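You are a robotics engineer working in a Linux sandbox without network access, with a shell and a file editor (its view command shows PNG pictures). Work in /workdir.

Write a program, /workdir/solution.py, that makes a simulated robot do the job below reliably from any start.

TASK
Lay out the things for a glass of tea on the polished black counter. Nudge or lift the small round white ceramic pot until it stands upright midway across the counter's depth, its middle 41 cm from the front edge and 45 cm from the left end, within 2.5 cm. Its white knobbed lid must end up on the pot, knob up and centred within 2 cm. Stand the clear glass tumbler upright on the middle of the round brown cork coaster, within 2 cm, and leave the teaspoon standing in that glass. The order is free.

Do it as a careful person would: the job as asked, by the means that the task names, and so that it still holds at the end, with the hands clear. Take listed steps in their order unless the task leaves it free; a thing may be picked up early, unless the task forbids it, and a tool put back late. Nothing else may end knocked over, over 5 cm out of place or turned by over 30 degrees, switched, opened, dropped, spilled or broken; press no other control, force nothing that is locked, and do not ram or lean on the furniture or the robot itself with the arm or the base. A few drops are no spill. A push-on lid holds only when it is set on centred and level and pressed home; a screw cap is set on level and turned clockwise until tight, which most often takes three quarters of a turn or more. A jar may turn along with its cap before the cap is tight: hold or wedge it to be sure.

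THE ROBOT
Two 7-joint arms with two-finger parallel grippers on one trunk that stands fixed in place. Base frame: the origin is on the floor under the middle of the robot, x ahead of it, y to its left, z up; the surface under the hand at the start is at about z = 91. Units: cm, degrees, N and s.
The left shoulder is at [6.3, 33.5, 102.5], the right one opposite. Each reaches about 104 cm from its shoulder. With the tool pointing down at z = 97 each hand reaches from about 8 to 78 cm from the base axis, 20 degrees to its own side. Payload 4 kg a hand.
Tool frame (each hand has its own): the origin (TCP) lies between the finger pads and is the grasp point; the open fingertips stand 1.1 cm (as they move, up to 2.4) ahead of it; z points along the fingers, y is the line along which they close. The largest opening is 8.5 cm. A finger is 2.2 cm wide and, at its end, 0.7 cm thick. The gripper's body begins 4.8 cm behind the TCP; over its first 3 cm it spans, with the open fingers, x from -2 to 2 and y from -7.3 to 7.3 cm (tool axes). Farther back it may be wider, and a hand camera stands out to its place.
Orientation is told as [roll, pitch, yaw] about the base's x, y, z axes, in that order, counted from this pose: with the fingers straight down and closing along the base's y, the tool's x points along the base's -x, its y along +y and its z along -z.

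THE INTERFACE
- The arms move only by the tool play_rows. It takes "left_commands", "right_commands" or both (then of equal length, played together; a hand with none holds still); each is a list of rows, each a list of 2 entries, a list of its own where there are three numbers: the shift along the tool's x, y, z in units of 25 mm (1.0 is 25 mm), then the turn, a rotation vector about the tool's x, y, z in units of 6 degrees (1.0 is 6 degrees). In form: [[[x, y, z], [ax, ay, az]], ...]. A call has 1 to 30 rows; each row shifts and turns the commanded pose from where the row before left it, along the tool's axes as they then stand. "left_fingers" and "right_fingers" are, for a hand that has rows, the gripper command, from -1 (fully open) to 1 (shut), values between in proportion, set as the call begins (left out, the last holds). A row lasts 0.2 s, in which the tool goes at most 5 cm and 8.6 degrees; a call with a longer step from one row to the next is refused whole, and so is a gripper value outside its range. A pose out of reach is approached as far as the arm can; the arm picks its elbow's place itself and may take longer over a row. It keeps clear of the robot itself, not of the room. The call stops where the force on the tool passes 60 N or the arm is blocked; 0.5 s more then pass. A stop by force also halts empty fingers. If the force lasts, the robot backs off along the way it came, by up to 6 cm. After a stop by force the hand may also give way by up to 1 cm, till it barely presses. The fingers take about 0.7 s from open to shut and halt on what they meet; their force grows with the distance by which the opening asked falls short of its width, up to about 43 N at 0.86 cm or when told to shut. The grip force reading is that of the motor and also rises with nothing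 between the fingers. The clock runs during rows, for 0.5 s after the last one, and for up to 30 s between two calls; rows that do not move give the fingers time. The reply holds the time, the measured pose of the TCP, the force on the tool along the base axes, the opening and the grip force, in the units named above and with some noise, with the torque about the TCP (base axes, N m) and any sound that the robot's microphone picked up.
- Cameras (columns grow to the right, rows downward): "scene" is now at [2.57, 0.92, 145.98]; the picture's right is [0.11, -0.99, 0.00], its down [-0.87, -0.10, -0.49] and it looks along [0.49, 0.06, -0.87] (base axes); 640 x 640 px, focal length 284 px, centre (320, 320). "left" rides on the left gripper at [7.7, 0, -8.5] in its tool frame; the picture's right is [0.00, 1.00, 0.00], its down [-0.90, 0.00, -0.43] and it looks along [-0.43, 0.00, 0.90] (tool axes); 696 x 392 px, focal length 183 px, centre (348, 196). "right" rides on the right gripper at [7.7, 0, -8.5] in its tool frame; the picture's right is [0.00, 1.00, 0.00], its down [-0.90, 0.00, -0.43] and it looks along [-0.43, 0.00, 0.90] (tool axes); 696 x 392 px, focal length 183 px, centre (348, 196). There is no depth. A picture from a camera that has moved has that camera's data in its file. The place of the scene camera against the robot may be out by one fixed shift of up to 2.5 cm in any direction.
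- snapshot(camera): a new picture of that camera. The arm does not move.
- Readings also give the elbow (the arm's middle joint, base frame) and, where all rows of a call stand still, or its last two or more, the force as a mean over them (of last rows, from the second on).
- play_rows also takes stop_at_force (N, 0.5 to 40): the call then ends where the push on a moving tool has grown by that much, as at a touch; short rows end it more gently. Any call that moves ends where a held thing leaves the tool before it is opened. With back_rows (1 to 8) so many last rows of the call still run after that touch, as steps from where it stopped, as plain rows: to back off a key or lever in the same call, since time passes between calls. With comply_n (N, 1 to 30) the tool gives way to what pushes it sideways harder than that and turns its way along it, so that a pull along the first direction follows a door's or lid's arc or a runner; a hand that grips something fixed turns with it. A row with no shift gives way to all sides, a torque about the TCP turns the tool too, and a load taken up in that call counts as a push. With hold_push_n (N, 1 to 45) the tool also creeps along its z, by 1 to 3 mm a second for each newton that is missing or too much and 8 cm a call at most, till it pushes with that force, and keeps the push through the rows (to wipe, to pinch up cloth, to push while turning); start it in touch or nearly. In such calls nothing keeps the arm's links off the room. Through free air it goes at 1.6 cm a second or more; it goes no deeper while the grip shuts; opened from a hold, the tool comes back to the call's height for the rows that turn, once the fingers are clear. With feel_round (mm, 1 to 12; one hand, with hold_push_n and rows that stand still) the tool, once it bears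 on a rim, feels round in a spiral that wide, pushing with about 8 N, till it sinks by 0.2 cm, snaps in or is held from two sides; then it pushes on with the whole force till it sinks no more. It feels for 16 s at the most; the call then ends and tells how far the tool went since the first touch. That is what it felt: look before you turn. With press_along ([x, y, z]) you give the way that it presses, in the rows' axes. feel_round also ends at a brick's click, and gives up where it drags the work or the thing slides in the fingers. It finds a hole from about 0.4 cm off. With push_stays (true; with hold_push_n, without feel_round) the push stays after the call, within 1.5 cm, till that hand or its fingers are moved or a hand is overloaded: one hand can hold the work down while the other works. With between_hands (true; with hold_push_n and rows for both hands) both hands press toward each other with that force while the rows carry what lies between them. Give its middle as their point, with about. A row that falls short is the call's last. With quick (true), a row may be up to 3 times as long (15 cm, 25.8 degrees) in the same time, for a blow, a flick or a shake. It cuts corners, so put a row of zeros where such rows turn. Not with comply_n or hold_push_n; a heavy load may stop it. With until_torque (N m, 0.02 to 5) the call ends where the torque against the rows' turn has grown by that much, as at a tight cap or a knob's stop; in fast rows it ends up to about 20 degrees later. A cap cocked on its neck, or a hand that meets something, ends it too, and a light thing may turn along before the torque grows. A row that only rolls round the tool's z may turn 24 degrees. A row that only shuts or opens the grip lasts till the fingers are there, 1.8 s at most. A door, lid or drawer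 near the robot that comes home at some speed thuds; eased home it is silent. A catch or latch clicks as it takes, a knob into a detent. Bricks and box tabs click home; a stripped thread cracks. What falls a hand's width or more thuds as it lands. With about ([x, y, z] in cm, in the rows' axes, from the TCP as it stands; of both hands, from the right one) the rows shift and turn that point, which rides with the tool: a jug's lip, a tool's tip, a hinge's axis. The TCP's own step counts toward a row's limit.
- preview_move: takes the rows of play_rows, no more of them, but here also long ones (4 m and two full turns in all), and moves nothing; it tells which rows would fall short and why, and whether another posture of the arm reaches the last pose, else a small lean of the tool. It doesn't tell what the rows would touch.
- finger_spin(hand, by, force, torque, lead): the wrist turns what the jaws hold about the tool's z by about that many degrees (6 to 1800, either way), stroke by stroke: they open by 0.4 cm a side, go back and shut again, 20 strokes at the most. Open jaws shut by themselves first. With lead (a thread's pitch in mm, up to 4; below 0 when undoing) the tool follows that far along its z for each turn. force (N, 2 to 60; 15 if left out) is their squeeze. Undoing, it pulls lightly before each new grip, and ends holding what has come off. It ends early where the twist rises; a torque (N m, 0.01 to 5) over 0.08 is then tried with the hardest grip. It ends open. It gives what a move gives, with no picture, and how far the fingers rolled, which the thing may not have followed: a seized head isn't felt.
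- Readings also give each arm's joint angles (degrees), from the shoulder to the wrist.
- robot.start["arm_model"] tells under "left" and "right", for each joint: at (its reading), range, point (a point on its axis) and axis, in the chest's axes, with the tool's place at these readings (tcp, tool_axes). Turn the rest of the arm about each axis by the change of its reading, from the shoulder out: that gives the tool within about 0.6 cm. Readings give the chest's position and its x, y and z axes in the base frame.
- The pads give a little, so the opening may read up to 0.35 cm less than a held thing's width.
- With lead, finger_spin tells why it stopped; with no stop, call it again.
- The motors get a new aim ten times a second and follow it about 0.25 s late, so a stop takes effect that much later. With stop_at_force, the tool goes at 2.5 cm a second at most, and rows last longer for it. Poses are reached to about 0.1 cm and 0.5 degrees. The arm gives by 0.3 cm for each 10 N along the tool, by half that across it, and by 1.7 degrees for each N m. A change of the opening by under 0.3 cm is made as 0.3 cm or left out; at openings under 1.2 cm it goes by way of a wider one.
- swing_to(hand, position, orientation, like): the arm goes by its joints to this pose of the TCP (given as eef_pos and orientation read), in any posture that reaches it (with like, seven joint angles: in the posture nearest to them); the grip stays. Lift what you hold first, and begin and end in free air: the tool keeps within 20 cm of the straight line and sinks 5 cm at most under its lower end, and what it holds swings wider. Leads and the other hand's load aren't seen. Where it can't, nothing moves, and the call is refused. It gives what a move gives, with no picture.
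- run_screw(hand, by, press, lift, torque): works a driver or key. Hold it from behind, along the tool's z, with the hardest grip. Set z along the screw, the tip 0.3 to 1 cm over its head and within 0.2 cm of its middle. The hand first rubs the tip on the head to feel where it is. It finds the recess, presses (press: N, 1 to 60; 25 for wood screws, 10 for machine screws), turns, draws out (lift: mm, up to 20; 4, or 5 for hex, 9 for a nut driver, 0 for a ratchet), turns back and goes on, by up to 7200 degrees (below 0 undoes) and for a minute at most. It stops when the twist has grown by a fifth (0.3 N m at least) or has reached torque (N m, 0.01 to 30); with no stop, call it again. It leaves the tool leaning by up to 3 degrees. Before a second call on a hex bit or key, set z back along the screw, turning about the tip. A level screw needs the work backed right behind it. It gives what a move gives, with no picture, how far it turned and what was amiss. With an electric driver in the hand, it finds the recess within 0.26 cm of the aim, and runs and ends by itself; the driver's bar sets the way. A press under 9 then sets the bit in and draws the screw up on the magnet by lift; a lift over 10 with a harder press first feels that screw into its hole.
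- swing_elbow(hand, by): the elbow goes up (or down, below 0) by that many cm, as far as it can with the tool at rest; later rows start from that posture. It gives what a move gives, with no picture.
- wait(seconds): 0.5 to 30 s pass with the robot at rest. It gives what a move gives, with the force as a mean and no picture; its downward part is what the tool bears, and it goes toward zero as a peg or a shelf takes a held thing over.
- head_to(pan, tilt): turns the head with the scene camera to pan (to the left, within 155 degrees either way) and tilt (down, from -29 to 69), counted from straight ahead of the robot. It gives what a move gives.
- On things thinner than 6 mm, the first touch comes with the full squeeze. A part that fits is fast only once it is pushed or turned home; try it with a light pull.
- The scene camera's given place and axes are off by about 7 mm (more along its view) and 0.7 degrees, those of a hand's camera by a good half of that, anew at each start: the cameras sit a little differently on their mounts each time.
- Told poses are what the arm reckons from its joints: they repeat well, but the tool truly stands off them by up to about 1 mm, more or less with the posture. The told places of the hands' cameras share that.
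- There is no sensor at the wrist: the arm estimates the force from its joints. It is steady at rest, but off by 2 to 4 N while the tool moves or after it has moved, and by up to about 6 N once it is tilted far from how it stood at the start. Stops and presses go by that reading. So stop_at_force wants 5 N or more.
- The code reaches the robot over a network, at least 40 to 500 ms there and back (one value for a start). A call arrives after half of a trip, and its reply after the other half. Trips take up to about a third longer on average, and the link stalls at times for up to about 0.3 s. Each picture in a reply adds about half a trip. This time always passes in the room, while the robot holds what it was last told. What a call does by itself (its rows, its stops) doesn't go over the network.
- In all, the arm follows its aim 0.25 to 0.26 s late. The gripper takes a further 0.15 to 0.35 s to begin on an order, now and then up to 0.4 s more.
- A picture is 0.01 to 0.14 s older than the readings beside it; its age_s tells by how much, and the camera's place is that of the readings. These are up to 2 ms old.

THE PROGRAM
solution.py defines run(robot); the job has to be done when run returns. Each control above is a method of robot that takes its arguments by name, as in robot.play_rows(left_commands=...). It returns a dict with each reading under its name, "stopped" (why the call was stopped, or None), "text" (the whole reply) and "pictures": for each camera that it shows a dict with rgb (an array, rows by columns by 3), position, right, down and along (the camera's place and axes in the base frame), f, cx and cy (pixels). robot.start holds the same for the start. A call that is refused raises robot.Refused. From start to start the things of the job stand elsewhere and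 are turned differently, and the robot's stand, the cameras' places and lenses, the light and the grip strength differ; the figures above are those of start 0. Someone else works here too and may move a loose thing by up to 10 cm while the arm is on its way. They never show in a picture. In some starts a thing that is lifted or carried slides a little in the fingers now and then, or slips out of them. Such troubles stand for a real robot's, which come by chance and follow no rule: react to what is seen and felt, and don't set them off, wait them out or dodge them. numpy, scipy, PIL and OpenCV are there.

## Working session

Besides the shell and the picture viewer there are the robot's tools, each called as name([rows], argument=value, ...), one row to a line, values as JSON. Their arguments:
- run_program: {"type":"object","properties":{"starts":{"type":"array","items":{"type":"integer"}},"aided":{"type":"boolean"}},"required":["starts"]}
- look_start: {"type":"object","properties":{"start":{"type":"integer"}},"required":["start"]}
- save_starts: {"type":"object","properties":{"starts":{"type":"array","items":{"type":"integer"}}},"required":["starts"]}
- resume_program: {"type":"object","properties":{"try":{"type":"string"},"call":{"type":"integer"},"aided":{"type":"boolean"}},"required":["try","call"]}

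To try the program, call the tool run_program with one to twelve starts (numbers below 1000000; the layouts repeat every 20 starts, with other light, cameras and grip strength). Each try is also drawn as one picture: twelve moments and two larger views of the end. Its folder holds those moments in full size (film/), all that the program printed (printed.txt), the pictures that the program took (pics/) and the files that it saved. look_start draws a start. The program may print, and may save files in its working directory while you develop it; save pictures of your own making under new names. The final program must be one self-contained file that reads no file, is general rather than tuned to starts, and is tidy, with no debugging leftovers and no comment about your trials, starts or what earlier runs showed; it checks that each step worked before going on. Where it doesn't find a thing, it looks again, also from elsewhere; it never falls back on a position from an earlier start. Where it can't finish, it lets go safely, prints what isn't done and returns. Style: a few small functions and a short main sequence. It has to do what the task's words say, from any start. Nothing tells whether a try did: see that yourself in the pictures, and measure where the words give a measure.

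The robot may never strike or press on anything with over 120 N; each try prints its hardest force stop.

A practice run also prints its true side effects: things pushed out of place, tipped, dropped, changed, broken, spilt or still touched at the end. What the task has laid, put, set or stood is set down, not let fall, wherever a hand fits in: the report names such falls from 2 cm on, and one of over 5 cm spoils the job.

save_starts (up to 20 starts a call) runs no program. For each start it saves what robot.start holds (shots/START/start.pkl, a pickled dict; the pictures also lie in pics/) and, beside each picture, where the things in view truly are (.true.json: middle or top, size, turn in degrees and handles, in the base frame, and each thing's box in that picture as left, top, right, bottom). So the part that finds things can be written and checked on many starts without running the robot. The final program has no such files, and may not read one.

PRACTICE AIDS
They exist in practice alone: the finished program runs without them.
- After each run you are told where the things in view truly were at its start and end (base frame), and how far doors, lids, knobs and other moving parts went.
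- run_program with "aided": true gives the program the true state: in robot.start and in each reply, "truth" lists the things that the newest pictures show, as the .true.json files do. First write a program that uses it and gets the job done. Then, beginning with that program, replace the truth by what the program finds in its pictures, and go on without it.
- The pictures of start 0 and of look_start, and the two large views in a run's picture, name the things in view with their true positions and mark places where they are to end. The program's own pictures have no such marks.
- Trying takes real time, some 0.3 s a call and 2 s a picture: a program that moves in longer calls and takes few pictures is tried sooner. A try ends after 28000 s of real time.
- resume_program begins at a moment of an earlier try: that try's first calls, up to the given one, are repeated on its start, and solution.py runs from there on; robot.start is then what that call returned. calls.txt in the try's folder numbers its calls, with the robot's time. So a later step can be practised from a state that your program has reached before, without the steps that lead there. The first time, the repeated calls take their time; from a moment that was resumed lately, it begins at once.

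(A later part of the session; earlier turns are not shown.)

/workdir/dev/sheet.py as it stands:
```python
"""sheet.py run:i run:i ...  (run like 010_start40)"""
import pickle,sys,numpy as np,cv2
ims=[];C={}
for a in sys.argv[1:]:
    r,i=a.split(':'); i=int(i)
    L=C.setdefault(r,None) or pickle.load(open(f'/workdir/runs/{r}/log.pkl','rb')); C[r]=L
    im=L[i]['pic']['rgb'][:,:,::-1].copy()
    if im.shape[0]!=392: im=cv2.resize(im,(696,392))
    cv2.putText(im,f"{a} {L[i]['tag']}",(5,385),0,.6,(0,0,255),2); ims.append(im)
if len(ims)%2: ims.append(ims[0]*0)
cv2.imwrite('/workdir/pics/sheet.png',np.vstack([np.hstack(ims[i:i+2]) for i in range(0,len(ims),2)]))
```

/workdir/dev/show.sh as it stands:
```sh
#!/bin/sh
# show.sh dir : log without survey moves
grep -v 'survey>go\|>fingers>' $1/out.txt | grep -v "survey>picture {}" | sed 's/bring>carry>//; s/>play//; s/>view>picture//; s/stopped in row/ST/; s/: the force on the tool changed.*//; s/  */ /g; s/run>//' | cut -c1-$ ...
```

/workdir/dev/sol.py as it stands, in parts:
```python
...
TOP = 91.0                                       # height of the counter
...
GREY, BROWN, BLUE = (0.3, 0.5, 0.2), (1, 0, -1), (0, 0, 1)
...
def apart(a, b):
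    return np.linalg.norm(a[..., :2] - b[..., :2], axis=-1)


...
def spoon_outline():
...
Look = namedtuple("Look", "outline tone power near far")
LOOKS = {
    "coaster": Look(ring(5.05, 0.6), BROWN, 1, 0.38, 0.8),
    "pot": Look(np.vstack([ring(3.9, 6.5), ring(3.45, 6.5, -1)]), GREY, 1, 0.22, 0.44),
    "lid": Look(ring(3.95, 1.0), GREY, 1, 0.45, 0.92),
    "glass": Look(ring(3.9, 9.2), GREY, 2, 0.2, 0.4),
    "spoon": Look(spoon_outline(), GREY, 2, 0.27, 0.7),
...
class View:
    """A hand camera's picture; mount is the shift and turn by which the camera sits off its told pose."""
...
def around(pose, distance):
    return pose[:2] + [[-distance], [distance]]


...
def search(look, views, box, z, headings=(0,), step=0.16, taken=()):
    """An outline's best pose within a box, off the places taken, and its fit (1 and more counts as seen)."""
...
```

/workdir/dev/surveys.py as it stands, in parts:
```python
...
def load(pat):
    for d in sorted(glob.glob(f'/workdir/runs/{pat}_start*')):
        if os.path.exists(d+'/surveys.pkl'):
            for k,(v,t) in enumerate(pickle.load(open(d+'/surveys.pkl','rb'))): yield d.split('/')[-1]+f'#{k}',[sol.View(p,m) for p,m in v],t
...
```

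```bash
cd /workdir && dev/show.sh runs/020_start87 200
```

```text
 pic 0 l survey>picture {' bowl': ([64.3, 9.5, 94.2], 0), 'l lid': ([64.3, 9.5, 98.6], 0), 'mbler': ([33.1, -28.5, 96.2], 0), 'aster': ([33.2, -28.5, 91.3], 0), 'spoon': ([38.8, -12.1, 91.8], 177)}
 untwist right [-55.8, 11.3, 0, 70.6, 0, 99.7, 24.4] [-46.8, 11.0, 1.6, 69.6, 0.0, 99.6, 18.5] [11.1, -39.2, 143.8] None
 untwist right [6.199999999999999, 9.4, 0, 73.0, 0, 98.9, 96.8] [-0.7, 7.4, -0.7, 73.9, 0.1, 98.6, 101.8] [11.4, -33.61, 144.2] None
 find coaster [ 33.27 -28.54 91. 0. 0. ] 2.37
 find pot [64.34 9.39 91. 0. 0. ] 1.44 1.86 -1.16
 find lid [64.34 9.4 96.8 0. 0. ] 0.69 2.31
 find glass [ 33.05 -28.71 91.6 0. 0. ] 1.41 2.28
 find spoon [ 38.67 -11.84 91. 120. 0. ] 1.14 0.73
 plan spoon glass 14.5 right (0, 180, 25) [ 38.7 -11.8 91. 120. 0. ] [ 33.3 -27.6 100.6 255. -75. ]
 way [[37.0, 25.0, 118.0, 4.0, -0.0], [37.0, 25.0, 118.0, 3.0, 0.0], [38.0, 33.0, 118.0, 0.0, 0.0], [38.0, 33.0, 118.0, 0.0, 0.0]] [16.5 29.2 3.7 20.8 16.3 18. 9.9 14.1 71.3 4.2 3. ]
 [266] l park>travel>go>order n=5 p=[38.12, 32.99, 118.01] q3=12.5 q67=[98.3, 0.1] ely=33.31 F=[-2.3, -0.6, 0.0] o=3.01 
 way [[37.0, -32.0, 118.0, -4.0, 0.0], [38.0, -22.0, 112.0, -36.0, -12.0], [41.0, -15.0, 99.0, -60.0, -25.0], [41.0, -15.0, 98.0, -60.0, -25.0]] [17.2 20.8 3.7 14. 11.3 11.8 71.3 67.2 37.8 3.6 3. ]
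 [272] r pick>travel>go>order n=11 p=[40.59, -15.29, 98.2] q3=13.0 q67=[73.7, -54.0] ely=-28.9 F=[-1.1, -1.8, 1.1] o=3.04 
 pic 10 r pick {}
 confirm spoon [ 39.04 -12.77 91. 130. 0. ] [ 0.38 -0.93 0. 10. 0. ] 1.58
 [274] r pick>go>order n=2 p=[41.59, -15.83, 96.76] q3=11.4 q67=[75.7, -45.8] ely=-28.39 F=[-2.0, -0.4, -0.7] o=3.04 
 [277] r pick>feel>order n=12 p=[41.62, -15.81, 93.68] q3=11.0 q67=[71.4, -44.2] ely=-27.91 F=[0.6, -1.3, 1.4] o=3.04 ST 12 (right hand)
 [278] r pick>go>order n=1 p=[41.61, -15.78, 93.79] q3=11.0 q67=[71.0, -44.1] ely=-28.0 F=[-0.2, -1.6, 0.0] o=3.04 
 [282] r place>go>order n=4 p=[41.56, -15.8, 96.79] q3=11.3 q67=[75.9, -46.7] ely=-28.29 F=[0.1, -2.2, -1.6] o=0.91 
 way [[42.0, -16.0, 98.0, -50.0, -25.0], [53.0, -30.0, 99.0, -13.0, -14.0], [30.0, -40.0, 115.0, 75.0, 25.0], [30.0, -40.0, 115.0, 75.0, 25.0]] [12.6 19.8 3.4 14.6 4.1 11.8 71.1 61.2 31.8 2.1 2.6]
 [284] r place>travel>go>order n=28 p=[47.49, -22.76, 98.42] q3=10.4 q67=[85.6, -29.8] ely=-29.2 F=[-0.9, -1.3, 0.1] o=0.0 ST 7 (right hand): the held thing left the tool; the commanded pose is now th
 [286] r give_up_load>back_off>go>order n=3 p=[48.61, -23.49, 102.17] q3=10.8 q67=[92.9, -30.7] ely=-29.6 F=[-1.9, 0.0, 0.0] o=0.0 
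 [290] r give_up_load>let_go>back_off>go>order n=5 p=[50.63, -24.66, 108.76] q3=11.0 q67=[106.1, -32.1] ely=-30.21 F=[-1.3, -0.4, 0.6] o=3.01 
Looking again: ST 7 (right hand): the held thing left the tool; the commanded pose is now the measured one
 way [[38.0, 33.0, 118.0, 0.0, -0.0], [39.0, 27.0, 118.0, -59.0, -2.0], [43.0, 25.0, 118.0, -83.0, 0.0], [43.0, 25.0, 118.0, -83.0, 0.0]] [13.3 29.4 3.2 20.8 10. 17.4 7.4 14.1 68.8 2.3 3. ]
 [294] l survey>travel>go>order n=14 p=[42.64, 25.26, 117.97] q3=3.2 q67=[98.9, 71.6] ely=31.89 F=[-2.6, 1.1, 0.2] o=3.01 
 pic 11 l survey>picture {'spoon': ([43.0, -19.5, 91.8], 177)}
 way [[51.0, -25.0, 109.0, -32.0, -19.0], [48.0, -28.0, 109.0, -18.0, -7.0], [43.0, -33.0, 118.0, 83.0, 0.0], [43.0, -33.0, 118.0, 83.0, 0.0]] [ 9. 31.5 2. 19.3 8.4 13.2 73.5 73.6 44.2 8.3 3. ]
 [301] r survey>travel>go>order n=19 p=[42.61, -33.3, 118.04] q3=-2.5 q67=[98.8, 83.2] ely=-33.79 F=[-1.7, -1.0, -0.6] o=3.01 
 find coaster [ 33.28 -28.53 91. 0. 0. ] 2.37
 find pot [64.33 9.38 91. 0. 0. ] 1.44 1.78 -1.1
 find lid [64.33 9.39 96.8 0. 0. ] 0.67 2.21
 find glass [ 33.07 -28.7 91.6 0. 0. ] 1.5 2.45
 find spoon [ 42.85 -19.35 91. 132. 0. ] 1.31 0.73
 plan spoon glass 14.2 right (0, 180, 25) [ 42.8 -19.3 91. 132. 0. ] [ 33.4 -27.6 100.6 255. -75. ]
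 way [[40.0, 26.0, 118.0, -1.0, -0.0], [39.0, 28.0, 118.0, -1.0, -0.0], [38.0, 33.0, 118.0, 0.0, 0.0], [38.0, 33.0, 118.0, 0.0, 0.0]] [15.1 29.3 3.6 20.8 17.3 17.9 9.9 13.2 71.5 3.9 3. ]
 [340] l park>travel>go>order n=5 p=[37.97, 33.01, 118.0] q3=14.9 q67=[97.9, 0.6] ely=33.41 F=[-2.4, 0.1, 0.0] o=8.51 
 way [[39.0, -34.0, 118.0, 1.0, -0.0], [43.0, -26.0, 110.0, -30.0, -14.0], [45.0, -22.0, 101.0, -48.0, -25.0], [45.0, -22.0, 98.0, -48.0, -25.0]] [15.2 26.6 3.6 16.7 13.1 11.8 73.7 73. 43.6 3.5 3. ]
 [345] r pick>travel>go>order n=10 p=[45.5, -22.34, 98.23] q3=9.5 q67=[83.8, -39.8] ely=-31.11 F=[-1.2, 0.2, -0.3] o=3.04 
 pic 21 r pick {}
 confirm spoon [ 43.25 -20.05 91. 141. 0. ] [ 0.4 -0.7 0. 9. 0. ] 1.7
 [347] r pick>go>order n=2 p=[46.35, -22.53, 96.8] q3=7.8 q67=[85.2, -33.7] ely=-30.72 F=[-0.1, -2.2, 0.0] o=3.04 
 [350] r pick>feel>order n=12 p=[46.32, -22.53, 93.64] q3=7.6 q67=[80.5, -32.3] ely=-30.6 F=[-0.1, 0.6, 1.4] o=3.04 ST 12 (right hand)
 [351] r pick>go>order n=1 p=[46.3, -22.49, 93.79] q3=7.6 q67=[80.7, -32.4] ely=-30.6 F=[-2.0, -1.1, 0.7] o=3.04 
 [355] r place>go>order n=4 p=[46.31, -22.53, 96.85] q3=7.6 q67=[85.1, -33.5] ely=-30.9 F=[-0.8, 0.2, -1.5] o=0.91 
 way [[46.0, -23.0, 99.0, -39.0, -25.0], [54.0, -30.0, 100.0, 21.0, -11.0], [30.0, -40.0, 115.0, 75.0, 25.0], [30.0, -40.0, 115.0, 75.0, 25.0]] [12.3 20.7 3.4 14.9 4.1 11.7 73.5 69.3 39.9 3. 2.8]
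 [362] r place>travel>go>order n=28 p=[30.0, -40.28, 114.94] q3=14.9 q67=[98.9, 116.0] ely=-32.11 F=[1.4, -0.3, -0.7] o=0.91 
 pic 22 r place {'spoon': ([29.7, -41.7, 110.3], 128)}
 confirm glass [ 33.17 -28.53 91.6 0. 0. ] [0.1 0.16 0. 0. 0. ] 2.48
 [364] r place>go>order n=7 p=[33.09, -28.57, 114.97] q3=15.0 q67=[96.8, 120.8] ely=-32.6 F=[-1.0, -2.1, -0.2] o=0.91 
 [365] r place>go>order n=2 p=[33.15, -28.55, 113.99] q3=14.9 q67=[95.4, 121.2] ely=-32.71 F=[-0.1, -2.1, 0.3] o=0.91 
 [372] r place>feel>order n=30 p=[33.18, -28.69, 105.01] q3=15.9 q67=[83.7, 135.9] ely=-35.01 F=[-1.3, -0.4, 0.8] o=0.91 
 [374] r place>feel>order n=4 p=[33.21, -28.68, 104.85] q3=16.0 q67=[83.5, 136.5] ely=-35.11 F=[-1.0, -1.0, 1.9] o=0.91 ST 3 (right hand)
 short -0.1
 [378] r let_go>back_off>go>order n=5 p=[31.77, -33.79, 109.36] q3=20.1 q67=[95.4, 135.6] ely=-34.99 F=[-1.7, -1.5, 0.3] o=2.96 
 way [[38.0, 33.0, 118.0, -0.0, 0.0], [50.0, 29.0, 119.0, -56.0, 6.0], [44.0, 27.0, 118.0, -84.0, 0.0], [44.0, 27.0, 118.0, -84.0, 0.0]] [ 9.9 29.2 3.3 20.5 9.5 16.5 7.1 13.2 70.1 0.7 3. ]
 [382] l survey>travel>go>order n=14 p=[43.64, 26.59, 118.0] q3=3.7 q67=[99.5, 75.4] ely=32.01 F=[-0.8, 0.6, -0.7] o=8.51 
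 pic 23 l survey>picture {'spoon': ([33.6, -26.9, 98.6], 132)}
 way [[32.0, -34.0, 110.0, 75.0, 50.0], [40.0, -34.0, 114.0, 82.0, 18.0], [44.0, -35.0, 118.0, 84.0, 0.0], [44.0, -35.0, 118.0, 84.0, 0.0]] [13.4 13.4 3.5 18.9 2. 5.6 77.1 78.5 49.1 3.2 3. ]
 [388] r survey>travel>go>order n=10 p=[43.53, -34.6, 117.99] q3=-0.5 q67=[98.8, 86.9] ely=-33.91 F=[-1.2, -1.7, 0.4] o=2.96 
 find coaster [ 33.28 -28.56 91. 0. 0. ] 2.21
 find pot [64.32 9.37 91. 0. 0. ] 1.53 1.92 -1.07
 find lid [64.33 9.38 96.8 0. 0. ] 0.71 2.41
 find glass [ 33.04 -28.73 91.6 0. 0. ] 1.27 2.09
 find spoon [ 33.04 -28.73 98.25 246. 0. ] 0.78 1.21
All is laid out.
```

View /workdir/runs/020_start87/film.png

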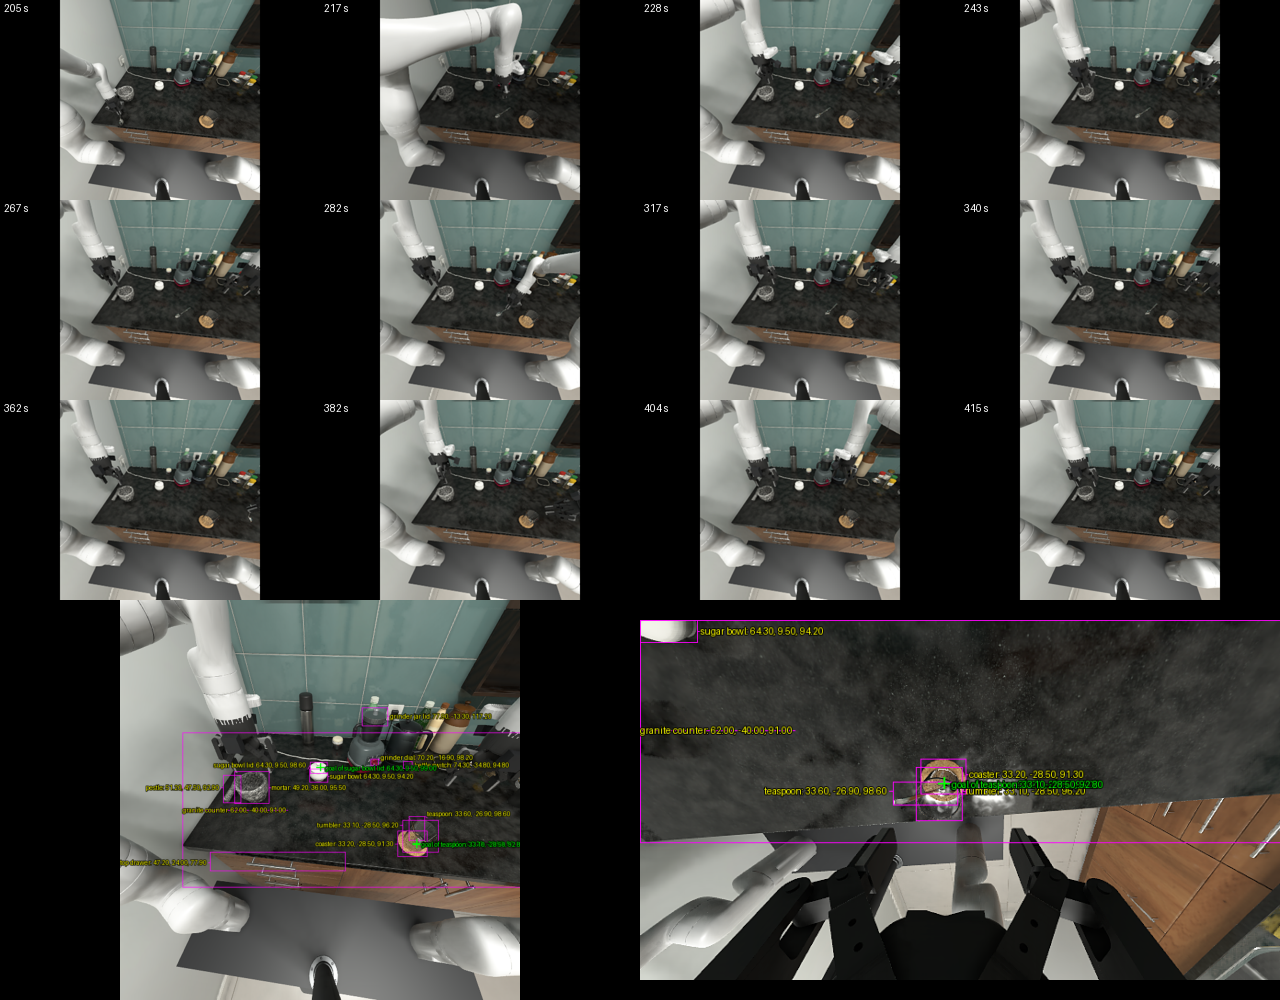

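```bash
cd /workdir && python3 dev/sheet.py 020_start87:10 020_start87:21 020_start87:22 020_start87:18 && python3 - <<'E'
import pickle
L=pickle.load(open('/workdir/runs/020_start87/log.pkl','rb'))
for i in (0,10,21,22): print(L[i]['truth']['teaspoon'])
L=pickle.load(open('/workdir/runs/017_start87/log.pkl','rb'))
print(L[0]['truth']['teaspoon']); print(L[-1]['truth']['teaspoon'])
E
grep -n . runs/017_start87/calls.txt | sed -n 100,116p | cut -c1-200
```

```text
{'name': 'teaspoon', 'centre': [38.8, -12.1, 91.8], 'size': [14.9, 3.2, 1.5], 'yaw': 127.0, 'tilt': 177, 'foot_top_z': [90.7, 93.0], 'handles': [[40.0, -13.8, 92.0]]}
{'name': 'teaspoon', 'centre': [38.8, -12.1, 91.8], 'size': [14.9, 3.2, 1.5], 'yaw': 127.0, 'tilt': 177, 'foot_top_z': [90.7, 93.0], 'handles': [[40.0, -13.8, 92.0]]}
{'name': 'teaspoon', 'centre': [43.0, -19.5, 91.8], 'size': [14.9, 3.2, 1.5], 'yaw': 137.0, 'tilt': 177, 'foot_top_z': [90.7, 93.0], 'handles': [[44.5, -20.9, 92.0]]}
{'name': 'teaspoon', 'centre': [29.7, -41.7, 110.3], 'size': [14.9, 3.2, 1.5], 'yaw': -106.0, 'tilt': 128, 'foot_top_z': [103.9, 116.7], 'handles': [[30.0, -40.5, 112.0]]}
{'name': 'teaspoon', 'centre': [29.7, 35.1, 91.8], 'size': [14.9, 3.2, 1.5], 'yaw': -149.0, 'tilt': 0, 'foot_top_z': [91.0, 92.5], 'handles': [[31.5, 36.2, 91.7]]}
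{'name': 'teaspoon', 'centre': [36.1, -21.9, 92.0], 'size': [14.9, 3.2, 1.5], 'yaw': 98.0, 'tilt': 14, 'foot_top_z': [90.5, 93.6], 'handles': [[36.4, -24.0, 92.1]]}
100:100 196.8 s play_rows
101:101 197.0 s snapshot
102:102 198.3 s play_rows
103:103 201.4 s play_rows
104:104 202.4 s play_rows
105:105 204.8 s play_rows
106:106 206.3 s play_rows
107:107 213.4 s play_rows
108:108 214.8 s play_rows
109:109 217.2 s play_rows
110:110 218.9 s play_rows
111:111 222.3 s play_rows
112:112 224.9 s play_rows
113:113 225.1 s snapshot
114:114 230.2 s play_rows
115:115 232.0 s play_rows
116:116 232.2 s snapshot
```

View /workdir/pics/sheet.png

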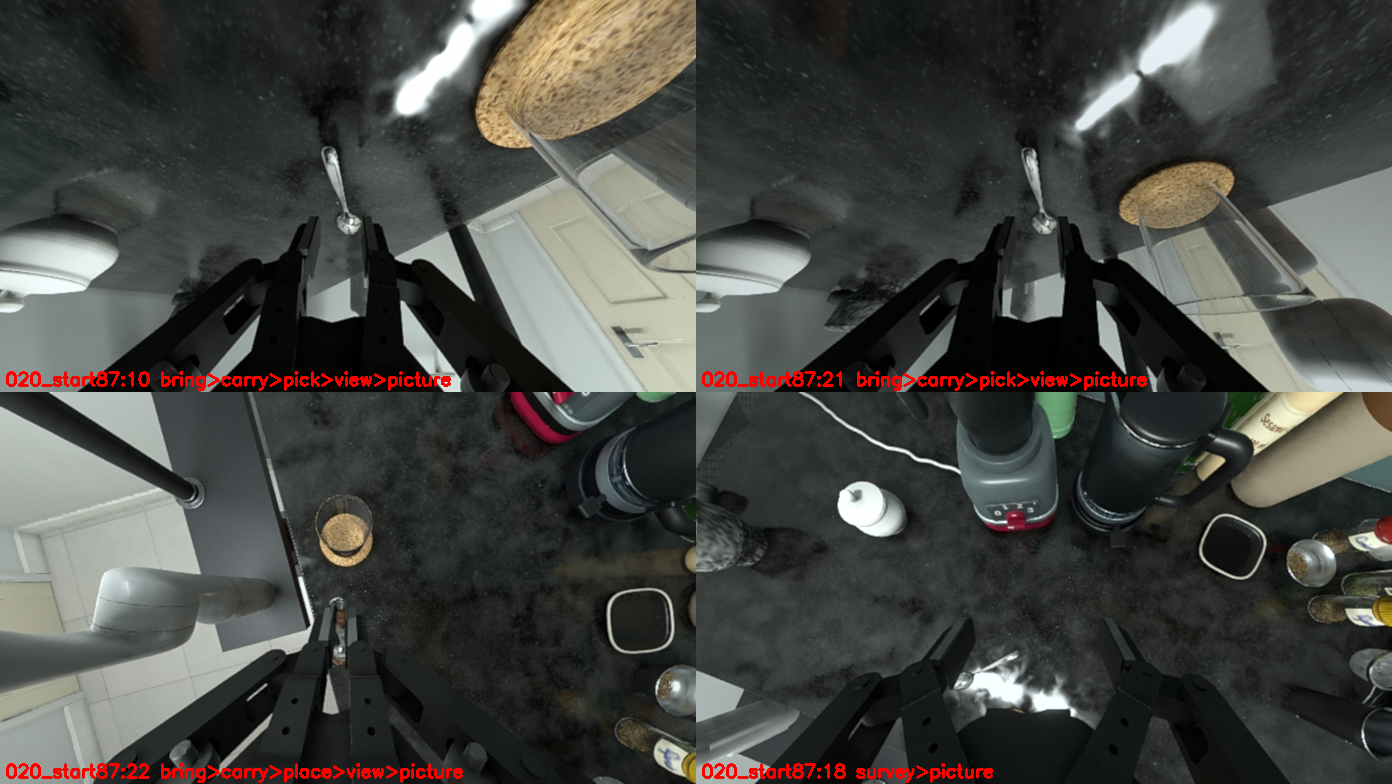

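```bash
cd /workdir && dev/show.sh runs/017_start87 170 | grep -n -A14 "plan spoon" | sed -n 1,45p; cat dev/surveys.py; cat dev/t_scenes.py
```

```text
101: plan spoon glass 12.9 left (180, 15) [ 29.6 35.1 91. 208. 0. ] [ 32.7 -29.6 100.6 75. -75. ]
102- [193] l pick>grip>order n=5 p=[62.8, 9.83, 108.29] q3=-6.2 q67=[84.1, -9.7] ely=25.0 F=[-1.2, -0.6, 0.4] o=2.96 
103- way [[63.0, 10.0, 112.0, -15.0, 10.0], [38.0, 29.0, 113.0, 15.0, 12.0], [33.0, 37.0, 101.0, 28.0, -15.0], [33.0, 37.0, 98.0, 28.0, -15.0]] [ 4. 16. 5.1 14.9 15. 14.2 8.5
104- [197] l pick>travel>go>order n=15 p=[32.69, 36.8, 98.55] q3=13.7 q67=[75.4, -11.3] ely=33.7 F=[-1.5, -0.1, 0.3] o=2.96 
105- pic 32 l pick {}
106- confirm spoon [ 29.65 35.02 91. 212. 0. ] [ 0.02 -0.1 0. 4. 0. ] 1.61
107- [198] l pick>go>order n=1 p=[32.84, 37.0, 96.81] q3=14.5 q67=[71.9, -12.2] ely=33.8 F=[-0.6, 0.0, 0.6] o=2.96 
108- [201] l pick>feel>order n=12 p=[32.82, 36.95, 93.56] q3=14.1 q67=[65.6, -11.4] ely=33.89 F=[-2.0, 0.1, 5.5] o=2.96 
109- [202] l pick>go>order n=1 p=[32.82, 36.96, 93.56] q3=14.2 q67=[65.6, -11.4] ely=33.91 F=[-1.3, 0.0, 0.7] o=2.96 
110- [205] l pick>grip>order n=5 p=[32.81, 36.95, 93.62] q3=14.2 q67=[65.6, -11.5] ely=33.9 F=[-0.7, 0.0, 2.0] o=0.88 
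111- [206] l place>go>order n=4 p=[32.82, 36.94, 96.63] q3=14.3 q67=[71.3, -12.8] ely=33.79 F=[-1.5, 0.2, -1.7] o=0.88 
112- way [[33.0, 37.0, 97.0, 32.0, -15.0], [43.0, 9.0, 97.0, -24.0, -16.0], [36.0, -17.0, 115.0, -105.0, 25.0], [36.0, -17.0, 115.0, -105.0, 25.0]] [ 8.6 14.8 7. 13.9 11.6 11
113- [213] l place>travel>go>order n=30 p=[37.42, -12.19, 111.67] q3=-26.7 q67=[75.5, 34.9] ely=24.1 F=[-2.4, 0.8, 0.0] o=0.0 ST 30 (left hand): the held thing left the tool;
114- [215] l give_up_load>back_off>go>order n=3 p=[37.44, -10.95, 115.51] q3=-26.9 q67=[81.9, 35.2] ely=24.69 F=[-1.9, -0.3, -0.8] o=0.0 
115- [217] l give_up_load>let_go>grip>order n=5 p=[37.45, -10.97, 115.48] q3=-26.8 q67=[81.9, 35.2] ely=24.69 F=[-2.1, -0.1, -0.8] o=3.01 
--
130: plan spoon glass 2058.1 right (180, 25) [ 36. -22. 91. 100. 0.] [ 33.4 -27.6 100.6 255. -75. ]
131: plan spoon None 1025.7 left (180, -15) [ 36. -22. 91. 100. 0.] [ 45.3 7. 91. 150. 0. ]
132-Looking again: no hand can take the spoon
133- way [[41.0, 28.0, 118.0, 4.0, -0.0], [41.0, 26.0, 118.0, -40.0, 0.0], [41.0, 24.0, 118.0, -100.0, 0.0], [41.0, 24.0, 118.0, -100.0, 0.0]] [14. 31.2 3.6 20.8 8.1 17.9 6.6
134- [274] l survey>travel>go>order n=16 p=[41.49, 24.43, 117.99] q3=-9.3 q67=[98.4, 84.7] ely=33.01 F=[-1.8, 0.4, 0.4] o=8.51 
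135- [276] l survey>grip>order n=5 p=[41.48, 24.43, 118.0] q3=-9.3 q67=[98.4, 84.6] ely=33.01 F=[-1.8, 0.3, 0.3] o=8.51 
136- way [[41.0, -36.0, 118.0, -5.0, 0.0], [41.0, -35.0, 118.0, 36.0, 0.0], [41.0, -32.0, 118.0, 100.0, 0.0], [41.0, -32.0, 118.0, 100.0, 0.0]] [14.7 30.9 3.6 20.8 6.5 17.9 7
137- [282] r survey>travel>go>order n=17 p=[41.38, -32.5, 118.04] q3=4.6 q67=[98.4, 99.7] ely=-33.19 F=[-1.3, -0.9, -0.6] o=8.51 
138- [283] r survey>grip>order n=5 p=[41.38, -32.49, 118.03] q3=4.6 q67=[98.4, 99.7] ely=-33.19 F=[-1.3, -0.9, -0.6] o=8.51 
139- find coaster [ 33.26 -28.55 91. 0. 0. ] 2.24
140- find pot [64.35 9.42 91. 0. 0. ] 1.37 1.87 -1.25
141- find lid [64.35 9.42 96.8 0. 0. ] 0.72 2.35
142- find glass [ 33.04 -28.69 91.6 0. 0. ] 1.39 2.32
143- find spoon [ 35.97 -21.94 91. 100. 0. ] 1.38 0.85
144: plan spoon glass 2058.4 right (180, 25) [ 36. -21.9 91. 100. 0. ] [ 33.3 -27.6 100.6 255. -75. ]
145: plan spoon None 1025.4 left (180, -15) [ 36. -21.9 91. 100. 0. ] [ 45.3 -11. 91. 135. 0. ]
146-Looking again: no hand can take the spoon
147- way [[38.0, 24.0, 118.0, -7.0, -0.0], [41.0, 24.0, 118.0, -49.0, 0.0], [44.0, 25.0, 118.0, -79.0, 0.0], [44.0, 25.0, 118.0, -79.0, 0.0]] [12.6 30.2 3.4 20.8 10.6 17.9 8.
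148- [318] l survey>travel>go>order n=12 p=[43.84, 24.63, 117.92] q3=28.2 q67=[99.7, 72.0] ely=28.9 F=[-1.5, 0.5, -0.4] o=8.51 
149- [320] l survey>grip>order n=5 p=[43.83, 24.63, 117.93] q3=28.2 q67=[99.7, 72.0] ely=28.9 F=[-1.5, 0.6, -0.3] o=8.51 
150- way [[39.0, -32.0, 118.0, 7.0, -0.0], [40.0, -33.0, 118.0, 23.0, -0.0], [44.0, -33.0, 118.0, 79.0, 0.0], [44.0, -33.0, 118.0, 79.0, 0.0]] [13.3 29.5 3.5 20.7 9.1 18. 76.
151- [324] r survey>travel>go>order n=13 p=[43.81, -32.59, 117.99] q3=19.2 q67=[99.2, 81.9] ely=-31.71 F=[0.2, -1.3, -0.7] o=8.51 
152- [325] r survey>grip>order n=5 p=[43.8, -32.59, 117.99] q3=19.3 q67=[99.2, 81.8] ely=-31.71 F=[0.2, -1.4, -0.7] o=8.51 
153- untwist left [5.699999999999999, 10.9, 0, 70.8, 0, 99.7, 72.0] [10.1, 10.9, -3.1, 69.8, 0.8, 99.5, 65.8] [13.9, 32.1, 143.8] None
154- find coaster [ 33.27 -28.54 91. 0. 0. ] 2.2
155- find pot [64.31 9.4 91. 0. 0. ] 1.46 1.87 -1.23
156- find lid [64.32 9.4 96.8 0. 0. ] 0.84 2.33
157- find glass [ 33.04 -28.66 91.6 0. 0. ] 1.47 2.45
158- find spoon [ 35.99 -21.98 91. 100. 0. ] 1.3 0.67
"""Cache all logged surveys as (name, [(picture, mount)], truth)."""
import sys,glob,pickle,os,numpy as np
sys.path.insert(0,'/workdir/dev'); import sol
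from multiprocessing import Pool
def one(d):
    out=d+'/surveys.pkl'
    if os.path.exists(out) or not os.path.exists(d+'/log.pkl'): return
    L=pickle.load(open(d+'/log.pkl','rb')); S=[]; cur=[]
    n=int(sys.argv[2])
    for e in L+[dict(tag='')]:
        if 'survey' in e['tag'] and len(cur)<n: cur.append(e); continue
        if len(cur)==n: S.append(cur)
        cur=[e] if 'survey' in e['tag'] else []
    res=[]
    for s in S[:3]+S[3:][-2:]:
        v=[]
        for h in('left','right'):
            P=[e['pic'] for e in s if e['cam']==h]; m=sol.calibrate(P); v+=[(p,m) for p in P]
        res.append((v,s[-1]['truth']))
    pickle.dump(res,open(out,'wb'))
def load(pat):
    for d in sorted(glob.glob(f'/workdir/runs/{pat}_start*')):
        if os.path.exists(d+'/surveys.pkl'):
            for k,(v,t) in enumerate(pickle.load(open(d+'/surveys.pkl','rb'))): yield d.split('/')[-1]+f'#{k}',[sol.View(p,m) for p,m in v],t
if __name__=='__main__':
    with Pool(2) as p: p.map(one,glob.glob(f'/workdir/runs/{sys.argv[1]}_start*'))
"""Build Scenes from all logged surveys, compare with the truth, keep the first of each run."""
import sys,io,contextlib,pickle; sys.path.insert(0,'/workdir/dev')
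import surveys,sol; from sol import *
NAME={'pot':'sugar bowl','lid':'sugar bowl lid','glass':'tumbler','coaster':'coaster','spoon':'teaspoon'}
keep={}
for name,views,t in surveys.load(sys.argv[1]):
    out=io.StringIO()
    try:
        with contextlib.redirect_stdout(out): sc=Scene(views)
    except Trouble as e: print(name,e,out.getvalue().splitlines()[-1:]); continue
    fits=[max(map(float,l.split(']')[-1].split()[:2])) for l in out.getvalue().splitlines()]
    print(name,fits,out.getvalue().splitlines()[-1].split(']')[-1],[round(float(apart(sc.poses[n],np.array(t[NAME[n]]['centre']))),1) for n in LOOKS],''.join(n[0] for n in GRIPS if sc.is_done(n)),t['teaspoon']['centre'][2],flush=True)
    if name.endswith('#0'): keep[int(name.split('start')[1][:-2])%20]=(sc.__dict__,t)
pickle.dump(keep,open(f'dev/scenes{sys.argv[1]}.pkl','wb'))
```

resume_program(try="017_start87", call=113, aided=true)

```text
start 87: the program ran to its end; ended at 430 s after 101 calls; force stops 0; side effects: none; picture: runs/021_start87/film.png
truly, at the start (base frame, cm): sugar bowl middle [51.5, 14.2, 94.2], turned -17.0 degrees; granite counter top [62.0, -40.0, 91.0], turned -90.0 degrees; sugar bowl lid middle [28.1, 15.6, 92.8], turned -179.0 degrees; tumbler middle [35.5, -12.9, 95.6], turned -120.0 degrees; coaster middle [33.2, -28.5, 91.3], turned -35.0 degrees; teaspoon middle [29.7, 35.1, 91.8], turned -149.0 degrees; glass top [35.5, -12.9, 92.2], turned -120.0 degrees; grinder dial middle [70.2, -16.9, 98.2], turned to 0.0 degrees (shut 0.0, open 144.0); mortar middle [49.2, 36.0, 95.5], turned -90.0 degrees; grinder jar middle [76.9, -11.1, 110.9], turned 115.0 degrees; grinder jar lid middle [77.9, -13.3, 117.2], turned 115.0 degrees; mixer grinder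 middle [77.9, -13.3, 98.8], turned -65.0 degrees; kettle switch middle [74.3, -34.8, 94.8], turned to 0.0 degrees (shut 0.0, open 14.0); pestle middle [51.2, 47.5, 92.9], turned -2.0 degrees; top drawer middle [47.2, 24.0, 77.9], slid to 0.0 (shut 0.0, open 47.5)
truly, at the end (base frame, cm): sugar bowl middle [64.3, 9.5, 94.2], turned -32.0 degrees; granite counter top [62.0, -40.0, 91.0], turned -90.0 degrees; sugar bowl lid middle [64.3, 9.5, 98.6], turned -164.0 degrees; tumbler middle [33.1, -28.5, 96.2], turned -136.0 degrees; coaster middle [33.2, -28.5, 91.3], turned -35.0 degrees; teaspoon middle [33.9, -27.1, 98.7], turned -113.0 degrees; glass top [33.1, -28.5, 92.8], turned -136.0 degrees; mortar middle [49.2, 36.0, 95.5], turned -90.0 degrees; pestle middle [51.2, 47.5, 92.9], turned -2.0 degrees; top drawer middle [47.2, 24.0, 77.9], slid to 0.0 (shut 0.0, open 47.5); grinder dial middle [70.2, -16.9, 98.2], turned to 0.0 degrees (shut 0.0, open 144.0); kettle switch middle [74.3, -34.8, 94.8], turned to 0.0 degrees (shut 0.0, open 14.0)
truly, parts that move: grinder dial turns from 0 (shut) to 144 (open) degrees: 0 at the start, 0 to 0 on the way, 0 at the end; kettle switch turns from 0 (shut) to 14 (open) degrees: 0 at the start, 0 to 0 on the way, 0 at the end; top drawer slides from 0 (shut) to 475 (open) mm: 0 at the start, 0 to 0 on the way, 0 at the end; second drawer slides from 0 (shut) to 475 (open) mm: 0 at the start, 0 to 0 on the way, 0 at the end; kettle lid turns from 0 (shut) to 82 (open) degrees: -0 at the start, -0 to -0 on the way, -0 at the end; left counter cupboard door turns from 0 (shut) to 108 (open) degrees: 0 at the start, 0 to 0 on the way, 0 at the end
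Looking again: the spoon did not come down as it should
All is laid out.
```

```bash
cd /workdir && dev/show.sh runs/021_start87 200 | grep -v "find coaster\|find pot\|find lid\|find glass\|way \[" | head -70
```

```text
 pic 1 l survey>picture {' bowl': ([64.3, 9.5, 94.2], 0), 'l lid': ([64.3, 9.5, 98.6], 0), 'mbler': ([33.1, -28.5, 96.2], 0), 'aster': ([33.2, -28.5, 91.3], 0), 'spoon': ([39.8, -24.0, 91.8], 18)}
 untwist right [-55.8, 11.3, 0, 70.6, 0, 99.7, 24.4] [-48.5, 11.0, -0.7, 69.7, 0.4, 99.4, 18.0] [10.89, -39.38, 143.79] None
 untwist right [5.199999999999999, 8.8, 0, 73.2, 0, 98.7, 97.4] [0.8, 7.0, 1.2, 74.0, -0.2, 98.6, 101.9] [11.21, -33.5, 144.19] None
 find spoon [ 39.74 -24.19 91. 92. 0. ] 1.71 0.75
 plan spoon glass 1049.4 right (20, 0, 15) [ 39.7 -24.2 91. 92. 0. ] [ 32.8 -27.7 100.6 285. -75. ]
 plan spoon None 26.0 left (20, 180, -15) [ 39.7 -24.2 91. 92. 0. ] [ 45.3 -2. 91. 135. 0. ]
 [272] r bring>set_aside>carry>park>travel>go>order n=10 p=[32.1, -62.18, 118.07] q3=42.0 q67=[100.6, 27.4] ely=-36.51 F=[-0.3, -0.8, -0.1] o=8.51 
 [279] l bring>set_aside>carry>pick>travel>go>order n=16 p=[39.56, -18.84, 98.31] q3=-18.5 q67=[62.3, 30.1] ely=16.12 F=[-1.4, 1.5, 1.1] o=4.8 
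 pic 11 l bring>set_aside>carry>pick {}
 confirm spoon [ 39.8 -24.02 91. 93. 0. ] [0.06 0.17 0. 1. 0. ] 1.77
 [280] l bring>set_aside>carry>pick>go>order n=1 p=[39.45, -18.64, 96.85] q3=-18.1 q67=[59.5, 29.1] ely=16.0 F=[-1.0, 0.6, 1.3] o=4.8 
 [284] l bring>set_aside>carry>pick>feel>order n=12 p=[39.64, -18.64, 93.36] q3=-17.8 q67=[54.6, 29.3] ely=15.19 F=[-1.2, -0.5, 1.8] o=4.8 
 [284] l bring>set_aside>carry>pick>go>order n=1 p=[39.65, -18.64, 93.59] q3=-17.9 q67=[54.8, 29.3] ely=15.3 F=[-1.8, -0.5, 1.5] o=4.8 
 [288] l bring>set_aside>carry>place>go>order n=4 p=[39.64, -18.65, 96.58] q3=-18.2 q67=[59.2, 29.2] ely=15.92 F=[-1.2, 0.7, -1.2] o=3.07 
 [292] l bring>set_aside>carry>place>travel>go>order n=13 p=[41.54, 1.77, 96.23] q3=-6.1 q67=[43.5, 3.2] ely=26.01 F=[-1.9, 0.3, 0.1] o=1.04 
 [293] l bring>set_aside>carry>place>go>order n=1 p=[41.45, 1.72, 96.33] q3=-6.2 q67=[43.6, 3.1] ely=26.11 F=[-2.0, 0.8, -0.1] o=1.04 
 [294] l bring>set_aside>carry>place>go>order n=1 p=[41.53, 1.85, 95.37] q3=-5.9 q67=[41.4, 2.7] ely=25.8 F=[-1.8, 0.7, 0.0] o=1.04 
 [296] l bring>set_aside>carry>place>feel>order n=11 p=[41.51, 1.81, 93.64] q3=-6.0 q67=[37.8, 2.4] ely=25.3 F=[-1.6, -1.2, 1.9] o=1.04 ST 9 (left hand)
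 short 0.3
 [298] l bring>set_aside>carry>give_up_load>back_off>go>order n=3 p=[40.74, 2.48, 97.52] q3=-6.4 q67=[45.1, 2.9] ely=27.09 F=[-2.0, -0.4, 0.2] o=1.04 
 [302] l bring>set_aside>carry>give_up_load>let_go>back_off>go>order n=5 p=[39.41, 3.83, 104.29] q3=-6.9 q67=[56.6, 3.9] ely=29.71 F=[-2.7, 0.1, 0.0] o=4.83 
Looking again: the spoon did not come down as it should
 [305] l survey>travel>go>order n=11 p=[40.07, 26.03, 118.02] q3=0.2 q67=[98.5, 90.7] ely=32.8 F=[-1.6, -0.5, -0.5] o=4.83 
 pic 12 l survey>picture {'spoon': ([43.2, -4.1, 91.8], 13)}
 [313] r survey>travel>go>order n=20 p=[40.02, -33.93, 117.93] q3=10.1 q67=[97.8, 104.5] ely=-33.21 F=[-1.8, -1.0, -0.9] o=8.51 
 find spoon [ 43.28 -4.3 91. 152. 0. ] 1.72 0.83
 plan spoon glass 14.2 right (0, 180, 25) [ 43.3 -4.3 91. 152. 0. ] [ 33.3 -27.7 100.6 255. -75. ]
 [350] l park>travel>go>order n=5 p=[38.0, 33.0, 117.94] q3=32.5 q67=[98.1, 1.4] ely=33.2 F=[-1.0, -0.3, -0.8] o=8.51 
 [356] r pick>travel>go>order n=12 p=[46.92, -6.08, 98.34] q3=19.1 q67=[93.3, -39.2] ely=-19.71 F=[-1.6, -1.1, -1.1] o=3.01 
 pic 22 r pick {}
 confirm spoon [ 42.97 -4.12 91. 153. 0. ] [-0.31 0.18 0. 1. 0. ] 1.56
 [358] r pick>go>order n=1 p=[46.51, -5.91, 96.78] q3=18.6 q67=[91.5, -37.9] ely=-19.3 F=[-0.8, -1.7, -0.9] o=3.01 
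 [361] r pick>feel>order n=12 p=[46.47, -5.92, 93.68] q3=18.0 q67=[87.4, -36.0] ely=-18.91 F=[-0.5, -1.0, 1.4] o=3.01 ST 12 (right hand)
 [362] r pick>go>order n=1 p=[46.47, -5.92, 93.76] q3=18.0 q67=[87.5, -36.1] ely=-18.9 F=[0.8, 0.0, 0.1] o=3.01 
 [366] r place>go>order n=4 p=[46.49, -5.94, 96.84] q3=18.0 q67=[91.5, -37.9] ely=-19.39 F=[-0.8, -0.4, -1.2] o=0.83 
 [373] r place>travel>go>order n=30 p=[29.76, -40.25, 114.91] q3=26.6 q67=[98.2, 114.9] ely=-32.62 F=[0.8, -0.3, -1.0] o=0.83 
 [374] r place>travel>go>order n=1 p=[29.77, -40.26, 114.9] q3=26.6 q67=[98.1, 114.9] ely=-32.62 F=[0.4, -0.8, -0.6] o=0.83 
 pic 23 r place {'spoon': ([29.6, -41.1, 110.8], 52)}
 confirm glass [ 33.18 -28.51 91.6 0. 0. ] [0.14 0.2 0. 0. 0. ] 2.46
 [376] r place>go>order n=7 p=[33.16, -28.49, 114.95] q3=26.6 q67=[95.9, 119.5] ely=-33.01 F=[0.1, -4.1, -1.5] o=0.83 
 [378] r place>go>order n=1 p=[33.17, -28.64, 113.98] q3=27.0 q67=[94.9, 121.2] ely=-33.09 F=[-0.6, -1.2, 1.5] o=0.83 
 [384] r place>feel>order n=30 p=[33.22, -28.52, 105.22] q3=28.1 q67=[84.6, 136.6] ely=-34.4 F=[-0.1, -2.3, 0.5] o=0.83 
 [386] r place>feel>order n=4 p=[33.19, -28.45, 104.08] q3=28.2 q67=[83.2, 138.9] ely=-34.71 F=[0.0, -2.8, 1.0] o=0.83 
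 short -0.87
 [390] r let_go>back_off>go>order n=5 p=[31.85, -33.69, 108.56] q3=32.1 q67=[95.3, 138.1] ely=-35.0 F=[-0.2, -1.0, -0.4] o=3.01 
 [395] l survey>travel>go>order n=16 p=[40.54, 24.41, 117.97] q3=21.9 q67=[98.6, 81.7] ely=30.99 F=[-1.4, 0.1, -0.8] o=8.51 
 pic 24 l survey>picture {'spoon': ([33.9, -27.1, 98.7], 53)}
 [400] r survey>travel>go>order n=10 p=[40.51, -32.34, 118.0] q3=7.6 q67=[98.5, 92.5] ely=-33.13 F=[-0.1, 0.2, 0.0] o=3.01 
 untwist left [11.700000000000003, 10.4, 0, 83.7, 0, 57.6, 1.7] [20.8, 9.7, 2.1, 82.8, 2.5, 57.2, -6.4] [12.81, 31.02, 143.99] None
 find spoon [ 33.04 -28.75 98.25 242. 0. ] 0.79 1.3
All is laid out.
```

```bash
cd /workdir && python3 dev/surveys.py 020 10 && python3 dev/surveys.py 017 10 && cat > dev/t_flip.py <<'E'
import sys,pickle,glob; sys.path.insert(0,'/workdir/dev')
import surveys; from sol import *
def variant(hs):
    o=spoon_outline().copy(); o[:,2]=np.round(np.interp(o[:,0].real,[-7,-5.5,2,7.4],hs)/0.3)*0.3
    return Look(o,GREY,2,0.27,0.7)
V={'normal':LOOKS['spoon'],'flip':variant([1.7,1.6,0.3,0.6]),'flip2':variant([1.5,1.2,0.3,0.3]),'flip3':variant([1.8,1.5,0.6,0.3]),'mid':variant([0.9,0.9,0.9,0.6])}
for pat in ('012','014','017','020'):
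  for name,views,t in surveys.load(pat):
    s=t['teaspoon']
    if s['centre'][2]>93 or (s['tilt']<90 and not name.endswith('0#0')): continue
    c=np.array(s['centre'])
    print(name,s['tilt'],s['yaw'],end=' ')
    for k,l in V.items():
        p,f=search(l,views,around(c,3),TOP,range(int(s['yaw'])-14,int(s['yaw'])+15,2)); print(f"| {k} {f:.2f} d={apart(p,c):.2f} h={p[3]-s['yaw']:.0f}",end=' ')
    print()
L=pickle.load(open('runs/020_start87/log.pkl','rb')); S=pickle.load(open('runs/020_start87/surveys.pkl','rb'))
for i,k in((10,0),(21,1)):
    s=L[i]['truth']['teaspoon']; c=np.array(s['centre']); v=View(L[i]['pic'],S[k][0][-1][1])
    for k,l in V.items():
        p,f=search(l,[v],around(c,1.5),TOP,range(int(s['yaw'])-14,int(s['yaw'])+15),0.1); print(f"| {k} {f:.2f} d={apart(p,c):.2f} h={p[3]-s['yaw']:.0f}",end=' ')
    print()
E
python3 dev/t_flip.py
```

```text
012_start50#0 0 162.0 | normal 1.67 d=0.06 h=0 | flip 1.13 d=0.17 h=-4 | flip2 1.10 d=0.35 h=-6 | flip3 1.15 d=0.17 h=-4 | mid 1.41 d=0.10 h=-2 
014_start60#0 0 -5.0 | normal 1.34 d=0.08 h=0 | flip 0.88 d=0.12 h=0 | flip2 0.77 d=0.18 h=0 | flip3 0.83 d=0.14 h=0 | mid 1.03 d=0.12 h=0 
014_start67#2 177 85.0 | normal 1.34 d=0.11 h=-4 | flip 1.60 d=0.11 h=0 | flip2 1.65 d=0.08 h=-2 | flip3 1.62 d=0.12 h=-2 | mid 1.54 d=0.10 h=-4 
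020_start87#0 177 127.0 | normal 1.13 d=0.33 h=-6 | flip 1.56 d=0.11 h=-2 | flip2 1.53 d=0.20 h=-2 | flip3 1.55 d=0.11 h=-2 | mid 1.31 d=0.07 h=-4 
020_start87#1 177 137.0 | normal 1.30 d=0.24 h=-6 | flip 1.69 d=0.13 h=-2 | flip2 1.66 d=0.15 h=-2 | flip3 1.69 d=0.12 h=-2 | mid 1.48 d=0.11 h=-4 
| normal 1.60 d=0.76 h=3 | flip 1.82 d=0.17 h=1 | flip2 2.04 d=0.24 h=1 | flip3 1.98 d=0.20 h=0 | mid 1.88 d=0.55 h=2 
| normal 1.69 d=0.55 h=4 | flip 1.86 d=0.58 h=1 | flip2 2.10 d=0.22 h=1 | flip3 2.09 d=0.21 h=1 | mid 1.94 d=0.58 h=2 
```

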